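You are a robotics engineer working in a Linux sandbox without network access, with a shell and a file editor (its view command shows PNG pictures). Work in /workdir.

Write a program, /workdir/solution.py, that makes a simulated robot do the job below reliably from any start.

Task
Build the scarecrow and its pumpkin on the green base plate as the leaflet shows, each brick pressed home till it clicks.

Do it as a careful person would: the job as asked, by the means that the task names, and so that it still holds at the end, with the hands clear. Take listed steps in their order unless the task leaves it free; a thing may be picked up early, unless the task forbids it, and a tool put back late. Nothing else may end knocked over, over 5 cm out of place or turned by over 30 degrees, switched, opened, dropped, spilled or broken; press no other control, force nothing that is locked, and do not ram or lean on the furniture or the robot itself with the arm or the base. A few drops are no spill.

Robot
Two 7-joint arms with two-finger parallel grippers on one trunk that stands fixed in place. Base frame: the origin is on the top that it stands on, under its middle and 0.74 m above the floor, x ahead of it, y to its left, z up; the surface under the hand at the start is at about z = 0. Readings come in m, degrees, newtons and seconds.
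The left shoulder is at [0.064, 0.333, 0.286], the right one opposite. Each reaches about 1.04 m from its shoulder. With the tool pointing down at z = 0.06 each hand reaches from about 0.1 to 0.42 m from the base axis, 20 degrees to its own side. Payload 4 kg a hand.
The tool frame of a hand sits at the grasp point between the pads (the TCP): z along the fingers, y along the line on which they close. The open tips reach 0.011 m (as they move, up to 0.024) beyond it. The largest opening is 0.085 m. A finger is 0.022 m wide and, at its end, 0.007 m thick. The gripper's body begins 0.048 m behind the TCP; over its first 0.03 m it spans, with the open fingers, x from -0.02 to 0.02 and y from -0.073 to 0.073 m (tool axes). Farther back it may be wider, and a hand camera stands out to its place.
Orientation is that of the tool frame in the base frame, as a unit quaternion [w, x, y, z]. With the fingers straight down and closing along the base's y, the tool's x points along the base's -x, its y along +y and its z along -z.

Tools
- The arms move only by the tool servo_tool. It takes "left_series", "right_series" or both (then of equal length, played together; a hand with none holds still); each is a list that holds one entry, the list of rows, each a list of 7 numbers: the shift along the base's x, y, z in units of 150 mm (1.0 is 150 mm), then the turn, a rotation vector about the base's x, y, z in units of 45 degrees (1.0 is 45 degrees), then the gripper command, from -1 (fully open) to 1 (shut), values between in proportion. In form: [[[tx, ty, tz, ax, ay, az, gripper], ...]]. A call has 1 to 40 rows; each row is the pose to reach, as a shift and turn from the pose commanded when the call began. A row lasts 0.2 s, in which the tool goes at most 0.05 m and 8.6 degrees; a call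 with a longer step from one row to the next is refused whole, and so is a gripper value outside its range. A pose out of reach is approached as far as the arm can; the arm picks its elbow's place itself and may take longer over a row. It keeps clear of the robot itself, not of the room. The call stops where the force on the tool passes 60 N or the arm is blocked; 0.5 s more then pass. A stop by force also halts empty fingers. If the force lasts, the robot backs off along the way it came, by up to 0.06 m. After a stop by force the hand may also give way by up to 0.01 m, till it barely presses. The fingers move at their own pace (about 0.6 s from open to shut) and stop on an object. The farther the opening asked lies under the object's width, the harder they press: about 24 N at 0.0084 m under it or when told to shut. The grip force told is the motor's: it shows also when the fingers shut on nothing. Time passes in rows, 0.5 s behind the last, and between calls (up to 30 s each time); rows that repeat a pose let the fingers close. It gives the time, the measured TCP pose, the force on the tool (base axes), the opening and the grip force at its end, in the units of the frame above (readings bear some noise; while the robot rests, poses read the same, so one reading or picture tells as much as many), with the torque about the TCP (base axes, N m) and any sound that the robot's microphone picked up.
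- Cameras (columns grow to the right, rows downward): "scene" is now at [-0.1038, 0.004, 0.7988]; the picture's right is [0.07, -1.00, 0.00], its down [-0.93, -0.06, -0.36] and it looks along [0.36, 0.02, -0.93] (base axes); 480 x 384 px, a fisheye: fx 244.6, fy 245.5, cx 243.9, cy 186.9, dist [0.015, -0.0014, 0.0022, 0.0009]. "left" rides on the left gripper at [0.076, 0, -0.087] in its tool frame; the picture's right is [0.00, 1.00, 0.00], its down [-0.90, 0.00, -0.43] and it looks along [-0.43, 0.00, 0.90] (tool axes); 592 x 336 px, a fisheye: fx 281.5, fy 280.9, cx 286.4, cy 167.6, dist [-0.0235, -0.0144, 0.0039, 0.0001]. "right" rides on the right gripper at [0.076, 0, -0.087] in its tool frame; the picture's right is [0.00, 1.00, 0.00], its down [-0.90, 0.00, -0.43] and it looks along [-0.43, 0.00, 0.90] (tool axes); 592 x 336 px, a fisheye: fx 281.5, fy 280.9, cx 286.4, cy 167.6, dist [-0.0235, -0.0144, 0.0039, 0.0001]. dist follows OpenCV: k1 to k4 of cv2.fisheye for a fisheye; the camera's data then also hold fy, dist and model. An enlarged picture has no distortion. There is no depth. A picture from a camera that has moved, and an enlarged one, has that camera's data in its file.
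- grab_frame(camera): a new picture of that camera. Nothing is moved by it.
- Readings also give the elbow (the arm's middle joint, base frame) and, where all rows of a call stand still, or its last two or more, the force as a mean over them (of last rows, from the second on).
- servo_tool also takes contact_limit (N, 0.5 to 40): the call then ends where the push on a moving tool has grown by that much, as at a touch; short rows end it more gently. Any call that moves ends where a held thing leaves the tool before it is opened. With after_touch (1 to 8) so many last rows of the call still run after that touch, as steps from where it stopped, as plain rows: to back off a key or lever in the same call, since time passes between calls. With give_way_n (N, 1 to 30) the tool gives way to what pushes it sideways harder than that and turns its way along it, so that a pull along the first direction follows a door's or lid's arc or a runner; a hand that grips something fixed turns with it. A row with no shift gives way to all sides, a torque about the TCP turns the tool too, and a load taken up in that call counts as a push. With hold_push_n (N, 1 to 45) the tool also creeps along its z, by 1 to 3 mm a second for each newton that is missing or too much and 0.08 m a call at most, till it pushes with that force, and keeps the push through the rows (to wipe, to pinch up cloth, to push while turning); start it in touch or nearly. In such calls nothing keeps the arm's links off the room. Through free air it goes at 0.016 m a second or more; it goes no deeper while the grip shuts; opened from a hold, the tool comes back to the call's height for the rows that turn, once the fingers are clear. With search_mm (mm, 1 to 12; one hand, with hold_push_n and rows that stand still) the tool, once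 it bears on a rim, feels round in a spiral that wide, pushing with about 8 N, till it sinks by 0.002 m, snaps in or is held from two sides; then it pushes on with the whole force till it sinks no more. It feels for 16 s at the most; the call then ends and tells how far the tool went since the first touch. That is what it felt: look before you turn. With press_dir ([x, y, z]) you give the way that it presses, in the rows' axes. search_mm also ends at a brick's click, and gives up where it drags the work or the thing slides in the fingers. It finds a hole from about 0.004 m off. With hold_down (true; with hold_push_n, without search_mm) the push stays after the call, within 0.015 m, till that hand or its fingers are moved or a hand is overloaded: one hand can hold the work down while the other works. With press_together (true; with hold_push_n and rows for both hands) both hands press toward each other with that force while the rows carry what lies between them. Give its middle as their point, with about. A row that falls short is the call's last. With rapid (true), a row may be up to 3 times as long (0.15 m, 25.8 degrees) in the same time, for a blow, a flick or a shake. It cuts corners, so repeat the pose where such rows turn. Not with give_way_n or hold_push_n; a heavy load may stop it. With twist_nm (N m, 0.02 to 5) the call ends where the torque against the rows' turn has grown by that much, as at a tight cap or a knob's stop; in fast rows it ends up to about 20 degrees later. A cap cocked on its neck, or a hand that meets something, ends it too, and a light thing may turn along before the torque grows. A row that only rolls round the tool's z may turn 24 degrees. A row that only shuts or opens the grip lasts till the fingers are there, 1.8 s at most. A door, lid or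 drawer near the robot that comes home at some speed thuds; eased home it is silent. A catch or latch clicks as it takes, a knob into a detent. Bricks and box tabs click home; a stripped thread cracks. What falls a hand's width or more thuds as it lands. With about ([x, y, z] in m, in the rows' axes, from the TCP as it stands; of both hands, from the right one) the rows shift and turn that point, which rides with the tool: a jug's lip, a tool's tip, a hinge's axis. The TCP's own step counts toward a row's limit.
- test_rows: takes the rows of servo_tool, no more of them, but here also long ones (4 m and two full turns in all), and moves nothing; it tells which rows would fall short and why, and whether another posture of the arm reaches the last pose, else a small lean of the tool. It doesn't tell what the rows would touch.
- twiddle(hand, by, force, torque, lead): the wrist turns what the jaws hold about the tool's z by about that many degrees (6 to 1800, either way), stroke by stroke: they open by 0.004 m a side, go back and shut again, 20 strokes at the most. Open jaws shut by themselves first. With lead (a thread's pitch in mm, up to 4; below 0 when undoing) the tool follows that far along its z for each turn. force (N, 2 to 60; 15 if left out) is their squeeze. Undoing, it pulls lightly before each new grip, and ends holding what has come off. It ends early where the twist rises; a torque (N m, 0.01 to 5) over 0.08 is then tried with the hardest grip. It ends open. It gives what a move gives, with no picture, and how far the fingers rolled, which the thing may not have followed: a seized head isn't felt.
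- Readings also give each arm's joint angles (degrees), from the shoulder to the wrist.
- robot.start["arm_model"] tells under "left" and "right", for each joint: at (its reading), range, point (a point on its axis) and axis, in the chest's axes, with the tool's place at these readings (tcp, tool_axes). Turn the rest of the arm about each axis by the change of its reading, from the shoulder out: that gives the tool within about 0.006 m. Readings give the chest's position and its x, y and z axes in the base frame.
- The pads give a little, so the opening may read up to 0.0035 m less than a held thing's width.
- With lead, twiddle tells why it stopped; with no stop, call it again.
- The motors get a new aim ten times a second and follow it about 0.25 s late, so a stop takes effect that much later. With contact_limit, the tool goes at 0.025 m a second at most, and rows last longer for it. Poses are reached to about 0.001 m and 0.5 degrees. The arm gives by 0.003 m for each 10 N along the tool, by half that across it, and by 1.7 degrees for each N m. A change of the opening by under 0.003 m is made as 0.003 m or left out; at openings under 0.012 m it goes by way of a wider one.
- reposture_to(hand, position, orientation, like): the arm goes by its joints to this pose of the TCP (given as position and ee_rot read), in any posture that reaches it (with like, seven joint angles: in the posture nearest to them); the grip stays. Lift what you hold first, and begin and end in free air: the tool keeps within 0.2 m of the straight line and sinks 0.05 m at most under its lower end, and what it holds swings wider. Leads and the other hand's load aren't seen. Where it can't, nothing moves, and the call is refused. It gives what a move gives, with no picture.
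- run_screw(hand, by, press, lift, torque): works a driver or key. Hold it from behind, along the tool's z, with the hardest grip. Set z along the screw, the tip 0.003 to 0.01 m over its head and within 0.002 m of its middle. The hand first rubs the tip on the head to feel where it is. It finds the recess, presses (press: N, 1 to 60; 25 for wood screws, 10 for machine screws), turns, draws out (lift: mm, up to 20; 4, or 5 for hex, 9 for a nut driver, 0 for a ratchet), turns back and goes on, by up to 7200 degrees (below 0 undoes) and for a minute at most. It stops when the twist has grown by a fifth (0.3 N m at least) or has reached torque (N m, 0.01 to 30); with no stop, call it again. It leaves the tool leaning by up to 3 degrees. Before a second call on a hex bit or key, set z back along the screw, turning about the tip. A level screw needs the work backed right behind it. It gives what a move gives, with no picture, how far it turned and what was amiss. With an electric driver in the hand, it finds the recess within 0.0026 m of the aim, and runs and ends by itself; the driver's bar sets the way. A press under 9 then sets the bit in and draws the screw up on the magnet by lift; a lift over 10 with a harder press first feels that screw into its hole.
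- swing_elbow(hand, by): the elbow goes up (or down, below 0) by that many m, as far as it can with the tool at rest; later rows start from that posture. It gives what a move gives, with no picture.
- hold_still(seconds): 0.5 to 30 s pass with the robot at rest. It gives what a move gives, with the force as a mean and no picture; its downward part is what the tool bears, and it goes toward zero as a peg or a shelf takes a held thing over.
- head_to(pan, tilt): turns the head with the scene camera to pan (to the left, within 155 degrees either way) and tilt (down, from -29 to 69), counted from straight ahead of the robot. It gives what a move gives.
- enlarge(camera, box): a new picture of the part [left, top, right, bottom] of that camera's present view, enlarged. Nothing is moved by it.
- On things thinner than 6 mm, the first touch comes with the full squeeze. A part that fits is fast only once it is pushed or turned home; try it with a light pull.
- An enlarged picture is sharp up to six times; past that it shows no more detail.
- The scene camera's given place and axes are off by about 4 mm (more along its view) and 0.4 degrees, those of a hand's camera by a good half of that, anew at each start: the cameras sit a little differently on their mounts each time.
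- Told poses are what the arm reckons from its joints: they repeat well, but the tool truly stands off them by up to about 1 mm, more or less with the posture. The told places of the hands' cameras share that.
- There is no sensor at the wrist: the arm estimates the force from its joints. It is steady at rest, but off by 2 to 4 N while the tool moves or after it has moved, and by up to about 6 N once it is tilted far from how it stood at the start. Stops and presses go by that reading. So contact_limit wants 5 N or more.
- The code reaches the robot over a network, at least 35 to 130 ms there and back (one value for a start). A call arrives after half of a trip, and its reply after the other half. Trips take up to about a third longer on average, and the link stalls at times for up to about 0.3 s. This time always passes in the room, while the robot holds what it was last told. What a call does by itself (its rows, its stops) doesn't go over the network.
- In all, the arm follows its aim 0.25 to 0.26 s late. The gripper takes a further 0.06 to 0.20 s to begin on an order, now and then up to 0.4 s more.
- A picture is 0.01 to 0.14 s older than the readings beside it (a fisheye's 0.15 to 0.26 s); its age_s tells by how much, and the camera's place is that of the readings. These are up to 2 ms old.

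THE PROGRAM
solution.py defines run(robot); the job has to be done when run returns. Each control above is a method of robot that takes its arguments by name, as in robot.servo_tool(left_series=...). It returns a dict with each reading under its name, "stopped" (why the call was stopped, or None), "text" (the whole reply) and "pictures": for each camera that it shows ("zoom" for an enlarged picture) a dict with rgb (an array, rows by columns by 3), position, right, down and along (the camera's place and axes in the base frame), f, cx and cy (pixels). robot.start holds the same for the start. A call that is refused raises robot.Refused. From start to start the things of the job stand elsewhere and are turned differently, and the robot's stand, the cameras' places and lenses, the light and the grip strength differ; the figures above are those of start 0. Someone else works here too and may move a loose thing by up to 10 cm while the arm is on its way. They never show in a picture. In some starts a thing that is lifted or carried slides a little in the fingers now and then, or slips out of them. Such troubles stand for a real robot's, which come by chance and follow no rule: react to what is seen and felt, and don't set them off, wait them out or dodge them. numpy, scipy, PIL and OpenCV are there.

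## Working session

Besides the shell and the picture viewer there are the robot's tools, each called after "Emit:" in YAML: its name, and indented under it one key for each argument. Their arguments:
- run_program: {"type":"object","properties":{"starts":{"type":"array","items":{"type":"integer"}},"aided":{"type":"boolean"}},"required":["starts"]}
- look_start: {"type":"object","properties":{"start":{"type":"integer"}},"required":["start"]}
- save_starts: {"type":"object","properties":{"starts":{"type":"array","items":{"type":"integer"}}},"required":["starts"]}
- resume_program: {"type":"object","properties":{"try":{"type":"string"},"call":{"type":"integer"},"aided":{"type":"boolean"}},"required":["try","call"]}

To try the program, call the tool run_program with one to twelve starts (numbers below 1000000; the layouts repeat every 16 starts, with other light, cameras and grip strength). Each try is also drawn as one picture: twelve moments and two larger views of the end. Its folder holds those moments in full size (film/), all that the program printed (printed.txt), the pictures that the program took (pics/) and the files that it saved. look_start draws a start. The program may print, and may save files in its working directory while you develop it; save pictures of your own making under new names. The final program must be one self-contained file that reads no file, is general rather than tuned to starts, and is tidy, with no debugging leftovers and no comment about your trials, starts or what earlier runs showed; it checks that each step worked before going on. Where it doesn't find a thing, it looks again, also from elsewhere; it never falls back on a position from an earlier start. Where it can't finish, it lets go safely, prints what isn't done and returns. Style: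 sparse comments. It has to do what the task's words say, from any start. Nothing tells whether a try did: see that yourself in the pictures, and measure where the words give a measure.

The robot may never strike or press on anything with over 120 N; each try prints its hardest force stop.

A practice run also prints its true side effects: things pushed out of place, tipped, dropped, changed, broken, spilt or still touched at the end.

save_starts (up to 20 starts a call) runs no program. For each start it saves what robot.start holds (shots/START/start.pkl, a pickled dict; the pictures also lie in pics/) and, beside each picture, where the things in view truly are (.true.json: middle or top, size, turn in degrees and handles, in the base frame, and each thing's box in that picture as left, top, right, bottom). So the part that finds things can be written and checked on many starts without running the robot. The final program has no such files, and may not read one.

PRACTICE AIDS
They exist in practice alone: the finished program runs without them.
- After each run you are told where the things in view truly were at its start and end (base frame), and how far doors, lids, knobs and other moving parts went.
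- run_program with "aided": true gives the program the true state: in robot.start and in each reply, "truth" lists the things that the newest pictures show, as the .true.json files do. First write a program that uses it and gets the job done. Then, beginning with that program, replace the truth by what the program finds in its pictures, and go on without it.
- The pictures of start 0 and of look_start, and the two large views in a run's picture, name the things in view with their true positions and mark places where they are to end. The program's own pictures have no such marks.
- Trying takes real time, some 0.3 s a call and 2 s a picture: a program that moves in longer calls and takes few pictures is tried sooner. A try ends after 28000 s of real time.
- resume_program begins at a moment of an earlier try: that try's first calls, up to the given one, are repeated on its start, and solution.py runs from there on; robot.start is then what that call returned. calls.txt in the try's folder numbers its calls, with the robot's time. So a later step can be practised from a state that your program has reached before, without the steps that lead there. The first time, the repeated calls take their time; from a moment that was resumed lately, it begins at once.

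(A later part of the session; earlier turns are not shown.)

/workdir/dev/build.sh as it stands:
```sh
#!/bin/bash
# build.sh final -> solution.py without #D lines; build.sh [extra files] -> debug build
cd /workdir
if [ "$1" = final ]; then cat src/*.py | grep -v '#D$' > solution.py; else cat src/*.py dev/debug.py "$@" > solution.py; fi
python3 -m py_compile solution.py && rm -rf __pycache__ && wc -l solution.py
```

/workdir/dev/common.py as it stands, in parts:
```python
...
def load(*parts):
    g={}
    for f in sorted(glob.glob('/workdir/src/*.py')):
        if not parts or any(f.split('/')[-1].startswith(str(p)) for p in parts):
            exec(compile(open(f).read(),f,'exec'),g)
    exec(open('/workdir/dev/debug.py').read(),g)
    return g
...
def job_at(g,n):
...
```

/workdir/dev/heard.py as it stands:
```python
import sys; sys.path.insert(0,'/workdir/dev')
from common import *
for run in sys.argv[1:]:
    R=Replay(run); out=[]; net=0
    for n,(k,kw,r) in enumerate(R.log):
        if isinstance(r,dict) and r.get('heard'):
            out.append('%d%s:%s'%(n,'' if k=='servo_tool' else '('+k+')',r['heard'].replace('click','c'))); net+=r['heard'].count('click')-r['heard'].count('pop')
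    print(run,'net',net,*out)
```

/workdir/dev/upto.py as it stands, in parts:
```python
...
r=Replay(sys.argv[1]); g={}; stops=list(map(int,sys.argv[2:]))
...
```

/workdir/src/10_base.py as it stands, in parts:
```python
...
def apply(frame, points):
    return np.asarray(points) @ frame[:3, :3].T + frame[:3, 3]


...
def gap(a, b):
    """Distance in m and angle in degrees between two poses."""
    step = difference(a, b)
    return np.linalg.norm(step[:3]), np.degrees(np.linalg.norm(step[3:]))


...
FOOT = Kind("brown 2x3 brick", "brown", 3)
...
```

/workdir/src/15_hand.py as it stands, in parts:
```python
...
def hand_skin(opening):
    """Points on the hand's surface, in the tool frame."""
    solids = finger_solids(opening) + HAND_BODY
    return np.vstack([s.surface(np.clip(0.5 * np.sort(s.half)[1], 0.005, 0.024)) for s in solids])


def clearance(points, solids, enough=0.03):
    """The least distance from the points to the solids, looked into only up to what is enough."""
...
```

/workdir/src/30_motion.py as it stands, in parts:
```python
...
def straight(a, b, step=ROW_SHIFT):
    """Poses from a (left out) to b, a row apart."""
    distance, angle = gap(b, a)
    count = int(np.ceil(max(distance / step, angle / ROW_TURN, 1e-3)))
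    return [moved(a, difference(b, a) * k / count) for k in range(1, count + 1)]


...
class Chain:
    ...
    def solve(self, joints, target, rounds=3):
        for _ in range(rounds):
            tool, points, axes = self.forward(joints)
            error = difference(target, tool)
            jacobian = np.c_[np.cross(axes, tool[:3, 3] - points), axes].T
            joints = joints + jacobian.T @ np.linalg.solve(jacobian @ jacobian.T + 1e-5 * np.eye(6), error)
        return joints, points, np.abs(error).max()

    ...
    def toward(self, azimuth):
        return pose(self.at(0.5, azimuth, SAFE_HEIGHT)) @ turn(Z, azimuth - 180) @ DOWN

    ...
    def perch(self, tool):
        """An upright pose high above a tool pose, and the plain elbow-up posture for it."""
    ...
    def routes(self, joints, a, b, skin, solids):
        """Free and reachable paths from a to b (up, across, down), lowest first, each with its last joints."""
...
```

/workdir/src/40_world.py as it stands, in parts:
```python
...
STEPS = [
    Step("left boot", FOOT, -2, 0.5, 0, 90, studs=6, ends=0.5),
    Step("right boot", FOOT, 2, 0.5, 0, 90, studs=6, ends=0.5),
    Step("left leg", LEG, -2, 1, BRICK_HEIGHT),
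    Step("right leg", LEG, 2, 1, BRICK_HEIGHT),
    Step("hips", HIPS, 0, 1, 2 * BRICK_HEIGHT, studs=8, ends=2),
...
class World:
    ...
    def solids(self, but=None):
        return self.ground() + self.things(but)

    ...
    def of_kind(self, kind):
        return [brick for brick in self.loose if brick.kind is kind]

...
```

```bash
cd /workdir && cat dev/show.sh; dev/show.sh 034_start16 '!!|plan |seen|felt|dwell|search|calib|held' 150 | head -150; python3 dev/heard.py 034_start16
```

```text
#!/bin/bash
# show.sh run [egrep pattern] [width]
d=$(ls -d /workdir/runs/$1* | head -1); f=$d/log.txt; [ -f $f ] || f=$d/printed.txt
grep -v -E '^#[0-9]+ [0-9]+s (board|leaflet|bin|facing|plate) ' $f | grep -E "${2:-.}" | sed -E 's/^#([0-9]+) [0-9]+s +/\1 /; s/brick //; s/sight miss//; s/\b0\.([0-9])/.\1/g; s/(\.[0-9])0\b/\1/g' | cut -c1-${3:-170}
16 plan left brown 2x3 [227 -283 17] -> left boot cost .57 tilt 2.34 w 47
26 calibration left [-.82 1.27 3.23] [.04 -.12 -.05] worst .65 .9 .93 [148 133 119]
26 plan left brown 2x3 [226 -289 17] -> left boot cost .23 tilt 2.34 w 47
32 seen [.31 -.8 1.01] z 8.59 lean .14 merit 1.97
32 plan left brown 2x3 [226 -290 18] -> left boot cost .18 tilt .14 w 47
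54 plan left brown 2x3 [235 -381 13] -> right boot cost .79 tilt 16.11 w 47
60 seen [-2.53 1.17 5.04] z 8.09 lean .26 merit 1.94
60 plan left brown 2x3 [232 -380 18] -> right boot cost .79 tilt 18.22 w 47
84 plan left blue 2x2 [396 23 19] -> left leg cost .05 tilt .0 w 47
90 seen [-.32 -.71 1.18] z 9.97 lean .54 merit 2.01
90 plan left blue 2x2 [396 22 20] -> left leg cost .07 tilt .54 w 47
111 plan left blue 2x2 [292 -21 23] -> [352 12 28] cost .27 tilt 44.14 w 47
117 seen [1.36 .28 1.92] z 8.75 lean 89.79 merit 1.94
117 plan left blue 2x2 [293 -21 25] -> [352 12 28] cost .33 tilt 44.79 w 47
125 held slid [1.4 .9] n1 sup [.53 .58]
129 plan right blue 2x2 [352 12 20] -> right leg cost .51 tilt .0 w 47
142 calibration right [-.8 .37 -.75] [.04 -.01 .01] worst .73 .82 .83 [146 136 120]
142 plan right blue 2x2 [352 12 20] -> right leg cost .11 tilt .0 w 47
150 seen [3.09 1.06 -1.29] z 9.04 lean .0 merit 2.03
150 plan right blue 2x2 [355 13 19] -> right leg cost .13 tilt .0 w 47
169 plan left blue 2x6 [538 259 9.6] -> hips cost .66 tilt .0 w 47
175 seen [-4.03 -3.13 5.19] z .73 lean 179.64 merit 1.87
175 plan left blue 2x6 [534 256 15] -> [299 -16 57] cost 1.0 tilt 45.22 w 47
181 seen [-.27 1.2 .09] z .92 lean 179.73 merit 2.0
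181 plan left blue 2x6 [534 257 15] -> [299 -16 57] cost .3 tilt 44.89 w 47
189 held slid [2.4 .2] n4 sup [.81 .47]
193 plan right blue 2x6 [293 -23 60] -> [531 258 19] cost .96 tilt 34.36 w 47
202 seen [.13 -1.24 -3.27] z 8.62 lean 89.86 merit 2.02
202 plan right blue 2x6 [293 -25 56] -> [291 292 19] cost .77 tilt 34.85 w 47
210 held slid [1.1 .6] n1 sup [.93 .8]
214 plan right blue 2x6 [290 292 9.93] -> hips cost 1.23 tilt .0 w 47
220 seen [.94 -.99 -2.04] z -2.0 lean .0 merit 2.0
220 plan right blue 2x6 [291 291 7.89] -> hips cost .58 tilt .0 w 47
227 > F [1.1 1.0 -1.0] z 130.1 w .0 ['heard: thud', 'stopped in row 13 (right hand): the held thing left the tool; the commanded pose is now the measu
227 !! the right arm stopped: stopped in row 13 (right hand): the held thing left the tool; the commanded pose is now the measured one
234 search [343 -101 15] ['blue 2x6 brick', 'yellow 2x2 brick']
234 plan right blue 2x6 [334 -31 18] -> hips cost .08 tilt .41 w 47
240 seen [.23 -1.45 .43] z 8.41 lean .4 merit 1.99
240 plan right blue 2x6 [334 -33 18] -> hips cost .09 tilt .4 w 47
261 plan right red 2x4 [381 -342 19] -> chest cost .23 tilt .0 w 47
267 seen [2.09 -3.54 -.14] z 8.71 lean .29 merit 1.92
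267 plan right red 2x4 [383 -346 18] -> chest cost .25 tilt .29 w 47
285 dwell 
303 felt -.52
311 search [373 -217 12] ['yellow 2x2 brick']
317 search [192 -443 12] ['black 2x2 brick', 'black 2x4 plate']
323 search [106 -563 12] ['black 2x2 brick']
329 search [463 -567 12] []
335 search [553 -362 12] []
341 search [76 21 12] ['orange round brick', 'yellow 2x2 brick']
347 search [136 372 12] []
353 search [10 -495 12] []
359 search [34 -663 12] []
366 search [20 379 12] []
372 search [300 100 12] ['orange round brick']
378 search [300 -30 12] ['orange round brick', 'yellow 2x2 brick']
387 search [283 -317 12] ['black 2x4 plate']
393 search [414 -400 12] ['black 2x4 plate']
399 search [195 -155 12] ['red 2x8 brick']
399 plan left red 2x8 [113 -164 63] -> [293 -23 28] cost .67 tilt 54.9 w 47
406 seen [-.15 1.47 .88] z .56 lean 89.87 merit 1.99
406 plan left red 2x8 [113 -163 64] -> [293 -23 28] cost .27 tilt 54.87 w 47
414 held slid [.8 .4] n1 sup [.72 .79]
418 plan right red 2x8 [293 -23 19] -> arms cost .51 tilt .0 w 47
427 seen [.88 -.74 -.11] z 9.05 lean .0 merit 2.02
427 plan right red 2x8 [294 -24 19] -> arms cost .12 tilt .0 w 47
445 dwell 
462 felt -.16
463 plan right yellow 2x2 [56 152 9.28] -> left hand cost .01 tilt .88 w 47
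469 seen [.1 -.95 .95] z .4 lean .62 merit 1.99
469 plan right yellow 2x2 [56 151 10] -> left hand cost .03 tilt .62 w 47
489 plan right yellow 2x2 [391 -82 18] -> right hand cost .07 tilt .31 w 47
495 seen [.24 -.55 1.36] z 9.76 lean .72 merit 1.92
495 plan right yellow 2x2 [391 -83 20] -> right hand cost .09 tilt .72 w 47
514 plan right orange round [104 71 11] -> head cost .01 tilt 1.2 w 47
520 seen [-.35 -.84 -.93] z .15 lean .33 merit 1.91
520 plan right orange round [104 70 9.84] -> head cost .02 tilt .33 w 47
540 plan right black 2x4 plate [329 -452 13] -> [293 -23 15] cost .65 tilt .14 w 79
546 seen [-.4 .18 -.36] z 8.84 lean .64 merit 1.98
546 plan right black 2x4 plate [328 -451 12] -> [293 -23 15] cost .66 tilt .64 w 79
554 held slid [.8 1.0] n1 sup [.94 .55]
558 plan left black 2x4 plate [293 -23 12] -> brim cost .42 tilt .0 w 47
565 seen [-.32 1.02 .77] z 9.06 lean .46 merit 2.01
565 plan left black 2x4 plate [292 -22 13] -> brim cost .04 tilt .46 w 47
586 dwell 
602 felt .0
603 plan left black 2x2 [234 -485 8.99] -> hat cost 1.85 tilt 32.71 w 47
609 seen [-2.47 .72 1.16] z -1.51 lean 5.78 merit 1.86
609 plan left black 2x2 [232 -485 10] -> hat cost 1.8 tilt 37.31 w 47
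629 dwell 
637 dwell 
646 dwell 
655 dwell 
665 dwell 
678 felt .14
679 plan left orange round [325 85 20] -> [293 -23 13] cost .05 tilt .89 w 47
685 seen [-.41 -2.5 3.1] z 9.17 lean 179.66 merit 1.74
685 plan left orange round [324 82 23] -> [299 -16 25] cost .97 tilt 45.13 w 47
691 seen [-.21 .42 -.31] z 8.76 lean 179.26 merit 1.87
691 plan left orange round [324 83 23] -> [299 -16 25] cost .29 tilt 44.27 w 47
699 held slid [1.1 1.8] n1 sup [.9 .85]
703 plan left orange round [292 -24 25] -> [352 47 28] cost .97 tilt 44.81 w 47
709 seen [-.6 -.86 -2.38] z 7.64 lean 89.87 merit 1.73
709 plan left orange round [292 -25 23] -> [352 47 28] cost .28 tilt 44.87 w 47
717 held slid [1.3 1.2] n1 sup [.67 .53]
721 plan right orange round [352 48 19] -> pumpkin cost 1.61 tilt 24.46 w 47
728 seen [-1.31 -2.14 -.75] z 8.09 lean .0 merit 1.91
728 plan right orange round [350 46 18] -> pumpkin cost 1.25 tilt 25.19 w 47
034_start16 net 13 50:c 80:c 107:c 165:c 227:thud 257:c 303:c 462:c 485:c 510:c 536:c 602:c 677:c, pop 678:c 745:c
```

```bash
cd /workdir && dev/build.sh && cat dev/debug.py | head -60
```

```text
2369 solution.py


import time as _time
_S={'n':0,'t':0,'t0':_time.time()}
import pickle as _pickle
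def _bare(r):
    r=dict(r); r['pictures']={k:{a:b for a,b in p.items() if a!='rgb'} for k,p in (r.get('pictures') or {}).items()}; return r
def _log(x,mode='ab'):
    with open('calls.pkl',mode) as f: _pickle.dump(x,f)
class spy:
    def __init__(s,r): _S['spied']=1; s._r=r; _log(('start',None,_bare(r.start)),'wb')
    def __getattr__(s,k):
        v=getattr(s._r,k)
        if k in('start','Refused'): return v
        def f(**kw):
            _S['n']+=1
            try: r=v(**kw)
            except Exception as e:
                _log((k,None,str(e))); raise
            _S['t']=r.get('time',_S['t']); _log((k,kw if k!='test_rows' else None,_bare(r))); return r
        return f
def _f(x):
    if isinstance(x,(float,np.floating)): return '%.2f'%x
    if isinstance(x,np.ndarray): return '['+' '.join(('%.2f' if abs(v)<10 else '%.0f')%v for v in x.ravel())+']'
    return str(x)
def note(*a):
    line=' '.join(['#%d %.0fs'%(_S['n'],_S['t']),*map(_f,a)])
    if 'spied' in _S:
        with open('log.txt','a') as f: f.write(line+'\n')
        if a[0]=='!!': print(line[:110])
    elif a[0]!='facing': print(line)
def note_reply(arm,options):
    extra=[l[:150] for l in arm.reply['text'].split('\n') if l.strip() and 'joints allow' not in l and not l.startswith(('time','left_','right_','chest','head'))]
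    if [e for e in extra if e!='heard: click']: note('    >','F',np.array(arm.reading('wrist_force')),'z',arm.tool[2,3]*1e3,'w',arm.width*1e3,extra)
def note_plan(p): note('plan',p.arm.name,p.brick.kind.name,p.brick.middle*1e3,'->',p.goal.step.name if p.goal.step else p.goal.frame[:3,3]*1e3,'cost',p.cost,'tilt',180-lean(p.tool),'w',round(p.grasp.opening*1e3))
def note_stock(w):
    note('plate',w.plate[:3,3]*1e3,heading(w.plate))
    note(len(w.loose),'; '.join('%s %d,%d %.0f %.2f'%(b.kind.name.replace(' brick',''),*b.middle[:2]*1e3,lean(b.frame),b.merit) for b in w.loose))
def _d(a,b):
    m=inverse(b)@a; return np.r_[m[:3,3]*1e3,np.degrees(rotation_vector(m))]
def note_held(load,view,fit,n):
    _S['held']='slid %s n%d sup %s'%(_f(np.round(np.array(gap(inverse(view.tool)@fit.frame,load.held))*[1e3,1],1)),n,_f(np.array([fit.outline,fit.detail])))
    if not load.goal.step: note('  held',_S['held'])
def note_sight(w,load,seat,view,st):
    b=shift(z=-load.kind.height)
    d=difference(view.tool@load.held@b,st.frame@seat@b); R=view.tool[:3,:3]; x=unit(R[:,0]*[1,1,0]); M=np.array([x,np.cross(Z,x),Z])
    note('  sight miss',np.round(np.r_[M@d[:3]*1e3,np.degrees(M@d[3:])],1),_S['held'],'plate',np.round(np.array(gap(st.frame,w.plate))*[1e3,1],1),np.array([st.outline,st.detail]))
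def note_curve(c,clicks):
    if len(c)<2: return
    p0=c[0][0]; note('  press',' '.join('%.1f:%.0f'%((p0-p)[2]*1e3,f[2]) for p,f in c),'| side',c[-1][1][:2],'moved',(c[-1][0]-p0)[:2]*1e3,'CLICK'*clicks)
```

Emit:
run_program:
  starts: [105,106,110,111,113,115]

```text
start 105: the program ran to its end; ended at 884 s after 525 calls; force stops 0; side effects: none; picture: runs/035_start105/film.png
truly, at the start (base frame, m): green base plate middle [0.348, -0.233, 0.014], turned -153.0 degrees; brown two-by-three brick middle [0.188, -0.426, 0.012], turned -109.0 degrees; brown two-by-three brick middle [0.091, -0.477, 0.012], turned 172.0 degrees; blue two-by-two brick middle [0.456, -0.055, 0.012], turned -166.0 degrees; blue two-by-two brick middle [0.369, -0.054, 0.021], turned 131.0 degrees; blue two-by-six brick middle [0.405, 0.113, 0.018], turned -28.0 degrees; red two-by-four brick middle [0.386, -0.537, 0.021], turned -119.0 degrees; red two-by-eight brick middle [0.31, -0.048, 0.021], turned 90.0 degrees; yellow two-by-two brick middle [0.379, -0.362, 0.021], turned 92.0 degrees; yellow two-by-two brick middle [0.102, -0.049, 0.012], turned -72.0 degrees; orange round brick middle [0.188, 0.111, 0.012], turned 164.0 degrees; black two-by-four building plate middle [0.291, -0.506, 0.014], turned -156.0 degrees; black two-by-two brick middle [0.207, -0.559, 0.012], turned -69.0 degrees; orange round brick middle [0.189, 0.033, 0.012], turned 86.0 degrees; scarecrow leaflet middle [0.545, -0.308, 0.133], turned -90.0 degrees; brick play board middle [0.325, -0.23, 0.005], turned -90.0 degrees
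truly, at the end (base frame, m): green base plate middle [0.348, -0.233, 0.014], turned -154.0 degrees; brown two-by-three brick middle [0.38, -0.226, 0.027], turned -64.0 degrees; brown two-by-three brick middle [0.323, -0.255, 0.027], turned -64.0 degrees; blue two-by-two brick middle [0.326, -0.262, 0.046], turned -154.0 degrees; blue two-by-two brick middle [0.384, -0.233, 0.046], turned 116.0 degrees; blue two-by-six brick middle [0.355, -0.248, 0.066], turned 26.0 degrees; red two-by-four brick middle [0.355, -0.247, 0.085], turned -154.0 degrees; red two-by-eight brick middle [0.355, -0.247, 0.104], turned 26.0 degrees; yellow two-by-two brick middle [0.398, -0.226, 0.123], turned 116.0 degrees; yellow two-by-two brick middle [0.312, -0.268, 0.123], turned -64.0 degrees; orange round brick middle [0.334, -0.205, 0.027], turned 116.0 degrees; black two-by-four building plate middle [0.355, -0.247, 0.136], turned -154.0 degrees; black two-by-two brick middle [0.355, -0.247, 0.149], turned -64.0 degrees; orange round brick middle [0.355, -0.247, 0.123], turned 116.0 degrees
#257 408s !! the fingers missed the red 2x8 brick

start 106: the program ran to its end; ended at 785 s after 499 calls; force stops 0; side effects: none; picture: runs/035_start106/film.png
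truly, at the start (base frame, m): green base plate middle [0.283, -0.216, 0.014], turned 108.0 degrees; brown two-by-three brick middle [0.185, -0.564, 0.012], turned -2.0 degrees; brown two-by-three brick middle [0.074, -0.446, 0.012], turned 41.0 degrees; blue two-by-two brick middle [0.46, 0.067, 0.012], turned -30.0 degrees; blue two-by-two brick middle [0.338, 0.118, 0.017], turned -130.0 degrees; blue two-by-six brick middle [0.389, -0.002, 0.021], turned -100.0 degrees; red two-by-four brick middle [0.409, -0.45, 0.021], turned -41.0 degrees; red two-by-eight brick middle [0.31, -0.048, 0.021], turned 90.0 degrees; yellow two-by-two brick middle [0.406, -0.251, 0.021], turned -136.0 degrees; yellow two-by-two brick middle [0.256, 0.111, 0.017], turned -169.0 degrees; orange round brick middle [0.196, 0.101, 0.012], turned -105.0 degrees; black two-by-four building plate middle [0.397, -0.375, 0.014], turned -153.0 degrees; black two-by-two brick middle [0.186, -0.387, 0.012], turned -33.0 degrees; orange round brick middle [0.138, -0.02, 0.012], turned -110.0 degrees; scarecrow leaflet middle [0.568, -0.23, 0.133], turned -89.0 degrees; brick play board middle [0.325, -0.23, 0.005], turned -90.0 degrees
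truly, at the end (base frame, m): green base plate middle [0.286, -0.211, 0.014], turned 107.0 degrees; brown two-by-three brick middle [0.288, -0.244, 0.027], turned -162.0 degrees; brown two-by-three brick middle [0.268, -0.183, 0.027], turned -163.0 degrees; blue two-by-two brick middle [0.28, -0.247, 0.046], turned 18.0 degrees; blue two-by-two brick middle [0.261, -0.186, 0.046], turned -72.0 degrees; blue two-by-six brick middle [0.27, -0.216, 0.066], turned -73.0 degrees; red two-by-four brick middle [0.27, -0.216, 0.085], turned -73.0 degrees; red two-by-eight brick middle [0.271, -0.216, 0.104], turned 108.0 degrees; yellow two-by-two brick middle [0.256, -0.17, 0.123], turned -163.0 degrees; yellow two-by-two brick middle [0.285, -0.262, 0.123], turned -162.0 degrees; orange round brick middle [0.316, -0.202, 0.027], turned -72.0 degrees; black two-by-four building plate middle [0.271, -0.216, 0.136], turned -72.0 degrees; black two-by-two brick middle [0.271, -0.216, 0.149], turned -72.0 degrees; orange round brick middle [0.271, -0.216, 0.123], turned -162.0 degrees
#87 170s !! the fingers missed the brown 2x3 brick
#425 670s !! the black 2x2 brick is not where it was

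start 110: the program ran to its end; ended at 884 s after 560 calls; force stops 0; side effects: none; picture: runs/035_start110/film.png
truly, at the start (base frame, m): green base plate middle [0.369, 0.129, 0.014], turned -8.0 degrees; brown two-by-three brick middle [0.187, -0.129, 0.012], turned 158.0 degrees; brown two-by-three brick middle [0.124, -0.009, 0.012], turned 53.0 degrees; blue two-by-two brick middle [0.361, 0.373, 0.021], turned -131.0 degrees; blue two-by-two brick middle [0.455, 0.504, 0.012], turned -5.0 degrees; blue two-by-six brick middle [0.387, 0.477, 0.021], turned 96.0 degrees; red two-by-four brick middle [0.435, -0.03, 0.02], turned 8.0 degrees; red two-by-eight brick middle [0.31, 0.352, 0.021], turned 90.0 degrees; yellow two-by-two brick middle [0.401, 0.242, 0.021], turned 123.0 degrees; yellow two-by-two brick middle [0.186, 0.407, 0.012], turned 80.0 degrees; orange round brick middle [0.217, 0.498, 0.016], turned 40.0 degrees; black two-by-four building plate middle [0.328, -0.151, 0.014], turned 31.0 degrees; black two-by-two brick middle [0.26, -0.036, 0.021], turned -170.0 degrees; orange round brick middle [0.207, 0.318, 0.016], turned 133.0 degrees; scarecrow leaflet middle [0.594, 0.04, 0.133], turned -88.0 degrees; brick play board middle [0.325, 0.17, 0.005], turned -90.0 degrees
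truly, at the end (base frame, m): green base plate middle [0.369, 0.127, 0.014], turned -8.0 degrees; brown two-by-three brick middle [0.339, 0.139, 0.027], turned 82.0 degrees; brown two-by-three brick middle [0.402, 0.13, 0.027], turned 82.0 degrees; blue two-by-two brick middle [0.403, 0.138, 0.046], turned -98.0 degrees; blue two-by-two brick middle [0.34, 0.147, 0.046], turned -8.0 degrees; blue two-by-six brick middle [0.372, 0.143, 0.066], turned 172.0 degrees; red two-by-four brick middle [0.372, 0.143, 0.085], turned -8.0 degrees; red two-by-eight brick middle [0.372, 0.143, 0.104], turned 172.0 degrees; yellow two-by-two brick middle [0.324, 0.15, 0.123], turned 82.0 degrees; yellow two-by-two brick middle [0.419, 0.136, 0.123], turned 82.0 degrees; orange round brick middle [0.365, 0.095, 0.027], turned -98.0 degrees; black two-by-four building plate middle [0.372, 0.143, 0.136], turned -8.0 degrees; black two-by-two brick middle [0.372, 0.143, 0.149], turned 172.0 degrees; orange round brick middle [0.372, 0.143, 0.123], turned 172.0 degrees

start 111: the program ran to its end; ended at 672 s after 448 calls; force stops 0; side effects: none; picture: runs/035_start111/film.png
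truly, at the start (base frame, m): green base plate middle [0.332, -0.232, 0.014], turned 122.0 degrees; brown two-by-three brick middle [0.126, -0.459, 0.012], turned 112.0 degrees; brown two-by-three brick middle [0.244, -0.374, 0.021], turned 91.0 degrees; blue two-by-two brick middle [0.443, 0.11, 0.012], turned 47.0 degrees; blue two-by-two brick middle [0.455, -0.02, 0.012], turned -84.0 degrees; blue two-by-six brick middle [0.358, 0.082, 0.021], turned -46.0 degrees; red two-by-four brick middle [0.426, -0.44, 0.021], turned -112.0 degrees; red two-by-eight brick middle [0.31, -0.048, 0.021], turned 90.0 degrees; yellow two-by-two brick middle [0.32, -0.348, 0.021], turned 43.0 degrees; yellow two-by-two brick middle [0.224, 0.128, 0.012], turned 158.0 degrees; orange round brick middle [0.147, -0.081, 0.012], turned -134.0 degrees; black two-by-four building plate middle [0.309, -0.419, 0.014], turned -131.0 degrees; black two-by-two brick middle [0.223, -0.499, 0.021], turned -87.0 degrees; orange round brick middle [0.238, -0.003, 0.021], turned 141.0 degrees; brick play board middle [0.325, -0.23, 0.005], turned -90.0 degrees; scarecrow leaflet middle [0.61, -0.214, 0.133], turned -88.0 degrees
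truly, at the end (base frame, m): green base plate middle [0.334, -0.23, 0.014], turned 124.0 degrees; brown two-by-three brick middle [0.309, -0.208, 0.027], turned -146.0 degrees; brown two-by-three brick middle [0.345, -0.261, 0.027], turned 34.0 degrees; blue two-by-two brick middle [0.338, -0.266, 0.046], turned 35.0 degrees; blue two-by-two brick middle [0.302, -0.213, 0.046], turned -56.0 degrees; blue two-by-six brick middle [0.32, -0.239, 0.066], turned -56.0 degrees; red two-by-four brick middle [0.321, -0.239, 0.085], turned -56.0 degrees; red two-by-eight brick middle [0.321, -0.239, 0.104], turned 124.0 degrees; yellow two-by-two brick middle [0.294, -0.199, 0.123], turned 35.0 degrees; yellow two-by-two brick middle [0.348, -0.279, 0.123], turned 124.0 degrees; orange round brick middle [0.36, -0.212, 0.027], turned -146.0 degrees; black two-by-four building plate middle [0.321, -0.239, 0.136], turned -56.0 degrees; black two-by-two brick middle [0.321, -0.239, 0.149], turned -55.0 degrees; orange round brick middle [0.321, -0.239, 0.123], turned 124.0 degrees

start 113: the program ran to its end; ended at 175 s after 93 calls; force stops 0; side effects: none; picture: runs/035_start113/film.png
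truly, at the start (base frame, m): green base plate middle [0.324, -0.221, 0.014], turned -78.0 degrees; brown two-by-three brick middle [0.188, -0.556, 0.012], turned 9.0 degrees; brown two-by-three brick middle [0.254, -0.419, 0.021], turned 176.0 degrees; blue two-by-two brick middle [0.444, 0.049, 0.016], turned -2.0 degrees; blue two-by-two brick middle [0.377, 0.049, 0.021], turned 159.0 degrees; blue two-by-six brick middle [0.436, -0.057, 0.02], turned 43.0 degrees; red two-by-four brick middle [0.311, -0.381, 0.021], turned 87.0 degrees; red two-by-eight brick middle [0.31, -0.048, 0.021], turned 90.0 degrees; yellow two-by-two brick middle [0.466, -0.249, 0.012], turned 46.0 degrees; yellow two-by-two brick middle [0.126, -0.037, 0.012], turned -168.0 degrees; orange round brick middle [0.25, 0.005, 0.021], turned 90.0 degrees; black two-by-four building plate middle [0.364, -0.397, 0.014], turned 79.0 degrees; black two-by-two brick middle [0.187, -0.39, 0.012], turned 135.0 degrees; orange round brick middle [0.186, 0.114, 0.012], turned -149.0 degrees; orange t-shirt middle [0.317, -0.742, 0.033], its own corners (two of the hem, then the upper outer ends) [[0.262, -0.773, 0.006], [0.273, -0.707, 0.006], [0.298, -0.658, 0.008], [0.344, -0.766, 0.005]], the middle of its top edge [0.317, -0.68, 0.031], 21% lying open; small laundry bin middle [0.305, -0.735, 0.038], turned -90.0 degrees
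truly, at the end (base frame, m): green base plate middle [0.323, -0.221, 0.014], turned -77.0 degrees; brown two-by-three brick middle [0.188, -0.556, 0.012], turned 9.0 degrees; brown two-by-three brick middle [0.322, -0.254, 0.027], turned -167.0 degrees; blue two-by-two brick middle [0.444, 0.049, 0.016], turned -2.0 degrees; blue two-by-two brick middle [0.377, 0.049, 0.021], turned 159.0 degrees; blue two-by-six brick middle [0.436, -0.057, 0.02], turned 43.0 degrees; red two-by-four brick middle [0.311, -0.381, 0.021], turned 87.0 degrees; red two-by-eight brick middle [0.31, -0.048, 0.021], turned 90.0 degrees; yellow two-by-two brick middle [0.466, -0.249, 0.012], turned 46.0 degrees; yellow two-by-two brick middle [0.126, -0.037, 0.012], turned -168.0 degrees; orange round brick middle [0.25, 0.005, 0.021], turned 90.0 degrees; black two-by-four building plate middle [0.364, -0.397, 0.014], turned 79.0 degrees; black two-by-two brick middle [0.187, -0.39, 0.012], turned 135.0 degrees; orange round brick middle [0.186, 0.114, 0.012], turned -149.0 degrees
#73 145s !! no way for the right arm
#74 146s !! no way for the right arm
#75 147s !! no way for the right arm
#76 148s !! no way for the right arm
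#77 149s !! no way for the right arm
#78 150s !! no way for the right arm
#79 151s !! no way for the right arm
#80 152s !! no way for the right arm
#81 153s !! no way for the right arm
#82 154s !! no way for the right arm
#83 156s !! no way for the right arm
#84 157s !! no way for the right arm
#85 158s !! no way for the right arm
#86 159s !! no way for the right arm
#87 160s !! no way for the right arm
#88 161s !! no way for the right arm
#89 162s !! no way for the right arm
#90 164s !! no way for the right arm
#91 165s !! no way for the right arm
#92 166s !! no way for the right arm
Not finished: the right boot could not be set. Still to be set: right boot, left leg, right leg, hips, chest, arms, left hand, right hand, head, brim, hat, pumpkin.

start 115: the program ran to its end; ended at 714 s after 489 calls; force stops 0; side effects: none; picture: runs/035_start115/film.png
truly, at the start (base frame, m): green base plate middle [0.324, 0.092, 0.014], turned -26.0 degrees; brown two-by-three brick middle [0.203, -0.165, 0.017], turned 2.0 degrees; brown two-by-three brick middle [0.094, -0.017, 0.012], turned 57.0 degrees; blue two-by-two brick middle [0.361, 0.338, 0.021], turned -95.0 degrees; blue two-by-two brick middle [0.443, 0.476, 0.017], turned 2.0 degrees; blue two-by-six brick middle [0.28, 0.519, 0.018], turned 132.0 degrees; red two-by-four brick middle [0.441, -0.048, 0.018], turned -62.0 degrees; red two-by-eight brick middle [0.31, 0.352, 0.021], turned 90.0 degrees; yellow two-by-two brick middle [0.441, 0.072, 0.018], turned -114.0 degrees; yellow two-by-two brick middle [0.257, 0.357, 0.021], turned -49.0 degrees; orange round brick middle [0.189, 0.53, 0.012], turned 29.0 degrees; black two-by-four building plate middle [0.339, -0.07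, 0.014], turned -102.0 degrees; black two-by-two brick middle [0.168, 0.015, 0.012], turned 42.0 degrees; orange round brick middle [0.155, 0.386, 0.012], turned 88.0 degrees; brick play board middle [0.325, 0.17, 0.005], turned -90.0 degrees; scarecrow leaflet middle [0.592, 0.196, 0.133], turned -89.0 degrees
truly, at the end (base frame, m): green base plate middle [0.327, 0.092, 0.014], turned -25.0 degrees; brown two-by-three brick middle [0.352, 0.071, 0.027], turned 65.0 degrees; brown two-by-three brick middle [0.294, 0.098, 0.027], turned 65.0 degrees; blue two-by-two brick middle [0.349, 0.064, 0.046], turned -115.0 degrees; blue two-by-two brick middle [0.291, 0.091, 0.046], turned -25.0 degrees; blue two-by-six brick middle [0.32, 0.077, 0.066], turned 155.0 degrees; red two-by-four brick middle [0.32, 0.077, 0.085], turned -25.0 degrees; red two-by-eight brick middle [0.32, 0.077, 0.104], turned 155.0 degrees; yellow two-by-two brick middle [0.363, 0.057, 0.123], turned -115.0 degrees; yellow two-by-two brick middle [0.276, 0.098, 0.123], turned -25.0 degrees; orange round brick middle [0.34, 0.121, 0.027], turned 65.0 degrees; black two-by-four building plate middle [0.32, 0.077, 0.136], turned -25.0 degrees; black two-by-two brick middle [0.32, 0.077, 0.149], turned 65.0 degrees; orange round brick middle [0.32, 0.077, 0.123], turned 65.0 degrees
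```

```bash
cd /workdir; ls runs | tail -8; dev/show.sh 035_start113 . 200 | head -60; cat dev/upto.py dev/common.py
```

```text
033_start16
034_start16
035_start105
035_start106
035_start110
035_start111
035_start113
035_start115
20 12 blue 2x6 436,-57 12 .88; red 2x8 309,-47 0 .84; black 2x2 184,-386 0 .83; blue 2x2 375,48 0 .82; yellow 2x2 124,-35 0 .8; blue 2x2 439,48 20 .8; brown 2x3 250,-414 0 .78; orange round 186,113 0 
20 plan right brown 2x3 [250 -414 19] -> left boot cost 1.17 tilt 18.0 w 47
30 calibration right [-.11 -.59 -1.76] [-.09 -.12 -.06] worst .42 .83 .84 [180 165 139]
30 plan right brown 2x3 [252 -416 19] -> left boot cost .77 tilt 18.0 w 47
36 seen [2.19 -4.02 .11] z 9.05 lean .13 merit 1.87
36 plan right brown 2x3 [254 -420 19] -> left boot cost .78 tilt 18.12 w 47
44  [.3 .2 45 .1 -.2 .7] slid [.5 .3] n1 sup [.78 .8] plate [.6 .1] [.8 .94]
46  [-.4 -.1 12 -.1 .1 .7] slid [.1 .3] n1 sup [.66 .82] plate [.4 .0] [.83 .88]
48 dab [.1 .49 3.95] 8.2
50 press .0:7 .0:12 .1:17 | side [.4 .8] moved [.0 -.1] 
52 press .0:17 .0:23 .1:27 | side [.7 -1.8] moved [-.1 .1] 
53 dwell 
54  [.7 .3 4.1 -.2 .3 .3] slid [.2 .6] n1 sup [.66 .82] plate [.2 .0] [.83 .89]
56 dab [.09 -.08 3.3] 5.3
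59 press .0:4 .3:8 .7:12 3.1:13 | side [1.1 1.5] moved [-.1 -.3] CLICK
60  [.5 -.1 .5 -.2 -.4 .1] slid [.8 .1] n1 sup [.67 .78] plate [.3 .0] [.85 .9]
70 search [239 -511 12] ['brown 2x3 brick', 'red 2x4 brick']
70 plan right brown 2x3 [187 -554 9.82] -> right boot cost 1.02 tilt 10.1 w 63
73 !! no way for the right arm
73 plan right brown 2x3 [187 -554 9.82] -> right boot cost 1.02 tilt 10.1 w 63
74 !! no way for the right arm
74 plan right brown 2x3 [187 -554 9.82] -> right boot cost 1.02 tilt 10.1 w 63
75 !! no way for the right arm
75 plan right brown 2x3 [187 -554 9.82] -> right boot cost 1.02 tilt 10.1 w 63
76 !! no way for the right arm
76 plan right brown 2x3 [187 -554 9.82] -> right boot cost 1.02 tilt 10.1 w 63
77 !! no way for the right arm
77 plan right brown 2x3 [187 -554 9.82] -> right boot cost 1.02 tilt 10.1 w 63
78 !! no way for the right arm
78 plan right brown 2x3 [187 -554 9.82] -> right boot cost 1.02 tilt 10.1 w 63
79 !! no way for the right arm
79 plan right brown 2x3 [187 -554 9.82] -> right boot cost 1.02 tilt 10.1 w 63
80 !! no way for the right arm
80 plan right brown 2x3 [187 -554 9.82] -> right boot cost 1.02 tilt 10.1 w 63
81 !! no way for the right arm
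81 plan right brown 2x3 [187 -554 9.82] -> right boot cost 1.02 tilt 10.1 w 63
82 !! no way for the right arm
82 plan right brown 2x3 [187 -554 9.82] -> right boot cost 1.02 tilt 10.1 w 63
83 !! no way for the right arm
83 plan right brown 2x3 [187 -554 9.82] -> right boot cost 1.02 tilt 10.1 w 63
84 !! no way for the right arm
84 plan right brown 2x3 [187 -554 9.82] -> right boot cost 1.02 tilt 10.1 w 63
85 !! no way for the right arm
85 plan right brown 2x3 [187 -554 9.82] -> right boot cost 1.02 tilt 10.1 w 63
86 !! no way for the right arm
86 plan right brown 2x3 [187 -554 9.82] -> right boot cost 1.02 tilt 10.1 w 63
87 !! no way for the right arm
87 plan right brown 2x3 [187 -554 9.82] -> right boot cost 1.02 tilt 10.1 w 63
88 !! no way for the right arm
88 plan right brown 2x3 [187 -554 9.82] -> right boot cost 1.02 tilt 10.1 w 63
89 !! no way for the right arm
89 plan right brown 2x3 [187 -554 9.82] -> right boot cost 1.02 tilt 10.1 w 63
90 !! no way for the right arm
90 plan right brown 2x3 [187 -554 9.82] -> right boot cost 1.02 tilt 10.1 w 63
91 !! no way for the right arm
91 plan right brown 2x3 [187 -554 9.82] -> right boot cost 1.02 tilt 10.1 w 63
92 !! no way for the right arm
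"upto.py RUN N: replays a run's own program up to call N and pickles its world as plain data -> /tmp/world.pkl"
import sys; sys.path.insert(0,'/workdir/dev')
from common import *
import numpy as np, io, contextlib
r=Replay(sys.argv[1]); g={}; stops=list(map(int,sys.argv[2:]))
exec(open(r.dir+'/solution.py').read(),g); g['_log']=lambda *a:None
class Done(BaseException): pass
J=g['Job'](r); orig=r.reply
def reply(n):
    if n-1 in stops:
        w=J.world
        pickle.dump(dict(plate=w.plate,board=w.board,leaflet=w.leaflet,bin=w.bin,built=len(w.built),loose=[(b.kind.name,b.frame,b.merit) for b in w.loose],
          arms=[(a.aim,a.reply and {k:v for k,v in a.reply.items() if k!='pictures'},a.parked,a.calibrated,a.lens.correction,a.lens.white,a.opening) for a in J.arms],head=(J.head_frame,J.head.correction,J.head.white),start={k:v for k,v in r.start.items()}),open(f'/tmp/world_{n-1}.pkl','wb'))
        if n-1==max(stops): raise Done
    return orig(n)
r.reply=reply
try:
    with contextlib.redirect_stdout(io.StringIO()): J.work()
except Done: print('ok')
import sys,glob,pickle,time,json
def load(*parts):
    g={}
    for f in sorted(glob.glob('/workdir/src/*.py')):
        if not parts or any(f.split('/')[-1].startswith(str(p)) for p in parts):
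            exec(compile(open(f).read(),f,'exec'),g)
    exec(open('/workdir/dev/debug.py').read(),g)
    return g
NAMES={'green base plate':'BASE','brown two-by-three brick':'FOOT','blue two-by-two brick':'LEG','blue two-by-six brick':'HIPS','red two-by-four brick':'CHEST','red two-by-eight brick':'ARMS','yellow two-by-two brick':'HAND','orange round brick':'ROUND','black two-by-four building plate':'BRIM','black two-by-two brick':'HAT'}
import re,os
def truth(run,when='start'):
    "parse 'truly' line kept in runs/<run>/truth.txt, else shots"
    start=int(run.split('start')[1]); out={}
    for c in ('scene','left','right'):
        t=json.load(open(f'/workdir/shots/{start%16}/pics/000_{c}.true.json')); t=t if isinstance(t,list) else t['things']
        for x in t:
            if 'size' in x: out[(x['name'],tuple(x['centre']))]=x
    return list(out.values())
def pic(g,run,n):
    f=glob.glob(f'/workdir/runs/{run}/pics/{n:03d}_*.png')[0]; c=json.load(open(f[:-3]+'json'))
    return g['View'](g['cv2'].imread(f)[...,::-1].copy(),g['camera_frame'](c),c['f'],c['cx'],c['cy'])
def draw(g,im,v,shape,frame,col=(255,255,0),k=1):
    ed=shape.seen_from(g['apply'](g['inverse'](frame),v.eye))
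    for p in (v.project(g['apply'](frame,ed[:,:3]))+.5)*k-.5: g['cv2'].circle(im,(int(round(p[0])),int(round(p[1]))),0,col,-1)
def true_world(g,i):
    "World from saved truth; tilted bricks get leaned over the nearest board edge"
    import numpy as np
    class R: pass
    r=R(); r.start=pickle.load(open(f'/workdir/shots/{i}/start.pkl','rb'))
    arms=[g['Arm'](r,h,None) for h in('left','right')]
    w=g['World']([a.chain.shoulder for a in arms]); T=truth(f'start{i}')
    shift,turn,Z=g['shift'],g['turn'],g['Z']
    fr=lambda x,z=0: shift(*x['centre'][:2],z)@turn(Z,x['yaw'])
    w.board=shift(.325,-.23)@turn(Z,-90); w.leaflet=shift(.57,-.23)@turn(Z,-90)
    for x in T:
        if 'board' in x['name']: w.board=fr(x)
        if 'leaflet' in x['name']: w.leaflet=fr(x)@shift(y=-.02)
        if 'green' in x['name']: w.plate=fr(x,.0154)
    w.bin=w.board@shift(.505,-.02)
    for x in T:
        if x['name'] in NAMES and 'green' not in x['name']:
            k=g[NAMES[x['name']]]; p=g['apply'](g['inverse'](w.board),x['centre'])
            j=(np.abs(p[:2])-[.33,.105]).argmax(); out=w.board[:3,j]*np.sign(p[j])
            A=turn(np.cross(Z,out),x['tilt'])@turn(Z,x['yaw'])
            w.loose.append(g['Brick'](k,g['pose'](x['centre'],A[:3,:3])@g['inverse'](k.hull.frame)))
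            b=w.loose[-1]; b.frame=shift(z=x['foot_top_z'][0]-g['apply'](b.frame,k.body.corners())[:,2].min())@b.frame
    return w,arms
class Replay:
    "stands in for the robot: hands out the recorded replies of a run in order"
    class Refused(Exception): pass
    def __init__(s,run):
        import cv2
        s.dir=glob.glob(f'/workdir/runs/{run}*')[0]; s.log=[]
        with open(s.dir+'/calls.pkl','rb') as f:
            while True:
                try: s.log.append(pickle.load(f))
                except EOFError: break
        s.files=[f for f in sorted(glob.glob(s.dir+'/pics/*.png'),key=lambda f:int(os.path.basename(f).split('_')[0])) if not os.path.basename(f).startswith('000')]
        s.start=s.log[0][2]; s.n=0; k=0
        for c,p in s.start['pictures'].items():
            f=f'{s.dir}/pics/000_{c}.png'
            if os.path.exists(f): p['rgb']=cv2.imread(f)[...,::-1].copy()
        for name,kw,r in s.log[1:]:
            if isinstance(r,dict):
                for p in r['pictures'].values(): p['file']=s.files[k]; k+=1
    def reply(s,n):
        import cv2
        r=s.log[n][2]
        if not isinstance(r,dict): raise s.Refused(r)
        for p in r['pictures'].values(): p['rgb']=cv2.imread(p['file'])[...,::-1].copy()
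        return r
    def __getattr__(s,k):
        def f(**kw):
            s.n+=1
            assert s.log[s.n][0]==k,(s.n,s.log[s.n][0],k)
            return s.reply(s.n)
        return f
def job_at(g,n):
    d=pickle.load(open(f'/tmp/world_{n}.pkl','rb'))
    class R: start=d['start']
    J=g['Job'](R); w=J.world
    for k in ('plate','board','leaflet','bin'): setattr(w,k,d[k])
    w.built=g['STEPS'][:d['built']]; K={k.name:k for k in g['KINDS']}
    w.loose=[g['Brick'](K[k],f,m) for k,f,m in d['loose']]
    for a,x in zip(J.arms,d['arms']): a.aim,a.reply,a.parked,a.calibrated,a.lens.correction,a.lens.white,a.opening=x
    J.head_frame,J.head.correction,J.head.white=d['head']
    return J
```

```bash
cd /workdir && python3 dev/heard.py 035_start105 035_start106 035_start110 035_start111 035_start115; sed -n 55,100p runs/035_start113/calls.txt | cut -c1-160
```

```text
035_start105 net 13 52:c 85:c 110:c 137:c 201:c 243:c 349:c 375:c 405:c 432:c 456:c 480:c 508:c 511:pop 521:c
035_start106 net 13 55:c 109:c 154:c 185:c 237:c 278:c 317:c 339:c 363:c 388:c 414:c 462:c 492:c
035_start110 net 13 52:c 105:c 129:c 155:c 200:c 268:c 293:c 318:c 353:c 356:pop 368:c 405:c 481:c 506:c 553:c
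035_start111 net 13 77:c 118:c 145:c 172:c 216:c 241:c 286:c 308:c 332:c 357:c 387:c 413:c 441:c
035_start115 net 13 107:c 130:c 155:c 180:c 225:c 268:c 312:c 339:c 364:c 389:c 415:c 441:c 482:c
55 100.1 s servo_tool
56 102.0 s servo_tool
57 103.0 s servo_tool
58 103.9 s servo_tool
59 104.9 s servo_tool
60 104.9 s enlarge
61 105.8 s servo_tool
62 107.3 s servo_tool
63 108.2 s servo_tool
64 108.3 s test_rows
65 111.5 s servo_tool
66 118.4 s reposture_to
67 122.6 s reposture_to
68 122.6 s test_rows
69 125.6 s servo_tool
70 125.6 s enlarge
71 130.5 s test_rows
72 132.7 s servo_tool
73 144.8 s reposture_to
74 145.9 s reposture_to
75 146.9 s reposture_to
76 147.9 s reposture_to
77 149.0 s reposture_to
78 150.1 s reposture_to
79 151.2 s reposture_to
80 152.2 s reposture_to
81 153.3 s reposture_to
82 154.4 s reposture_to
83 155.6 s reposture_to
84 156.7 s reposture_to
85 157.8 s reposture_to
86 158.9 s reposture_to
87 160.1 s reposture_to
88 161.2 s reposture_to
89 162.4 s reposture_to
90 163.6 s reposture_to
91 164.7 s reposture_to
92 165.9 s reposture_to
93 175.0 s reposture_to
```

```bash
cd /workdir && export OMP_NUM_THREADS=1 OPENBLAS_NUM_THREADS=1 && python3 dev/upto.py 035_start113 70 73 && cat > /tmp/t.py <<'E'
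import sys; sys.path.insert(0,'/workdir/dev')
from common import *
import numpy as np
np.set_printoptions(precision=3,suppress=True)
g=load(); globals().update({k:v for k,v in g.items() if not k.startswith('__')})
J=job_at(g,73); w=J.world; arm=J.arms[1]
b=w.of_kind(FOOT)[0]
p=J.planner.toward(STEPS[1],b,J.arms)
print(p.approach, p.grasp.opening)
t,j=arm.chain.perch(p.approach)
print('perch',t[:3,3],np.degrees(j)); print('now',arm.aim[:3,3],np.degrees(arm.joints),gap(t,arm.aim))
for s,jj in ((t,j),(arm.aim,arm.joints),(t,arm.joints),(arm.aim,j)):
    rs=list(arm.chain.routes(jj,s,p.approach,hand_skin(p.grasp.opening),w.solids()))
    print(len(rs),[np.degrees(r[1]) for r in rs][:2])
print(np.degrees(arm.chain.low),np.degrees(arm.chain.high))
for s,jj in ((t,j),(arm.aim,arm.joints)):
    path=straight(s,p.approach)
    q=jj
    for T in path:
        q,pts,e=arm.chain.solve(q,T)
    print(np.degrees(q),e)
    print(clearance(apply(p.approach,hand_skin(p.grasp.opening)),w.solids()))
E
python3 /tmp/t.py
```

```text
ok
[[-0.169  0.985 -0.016  0.189]
 [ 0.97   0.169  0.175 -0.571]
 [ 0.175  0.014 -0.984  0.106]
 [ 0.     0.     0.     1.   ]] 0.06344
perch [ 0.219 -0.653  0.35 ] [-64.527   6.669  -0.508  91.392   0.06   81.933 163.859]
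now [ 0.218 -0.653  0.35 ] [-59.9   6.5   5.   91.6  -0.7  82.  164.5] (np.float64(0.0007164408156499275), np.float64(0.3532849077008394))
4 [array([-66.237,  21.826,  -0.537, 125.934,  -4.601,  41.889, 169.254]), array([-66.233,  21.825,  -0.532, 125.934,  -4.603,  41.889, 169.257])]
0 []
0 []
4 [array([-66.235,  21.826,  -0.536, 125.934,  -4.602,  41.889, 169.255]), array([-66.231,  21.825,  -0.531, 125.934,  -4.604,  41.889, 169.258])]
[-172. -123. -172.   16. -172. -114. -172.] [172. 123. 172. 142. 172. 114. 172.]
[-66.735  21.847  -1.173 125.916  -4.275  41.869 168.883] 8.08551656489298e-06
0.03
[-62.857  21.734   3.767 126.057  -6.784  42.059 171.751] 7.773336926558683e-06
0.03
```

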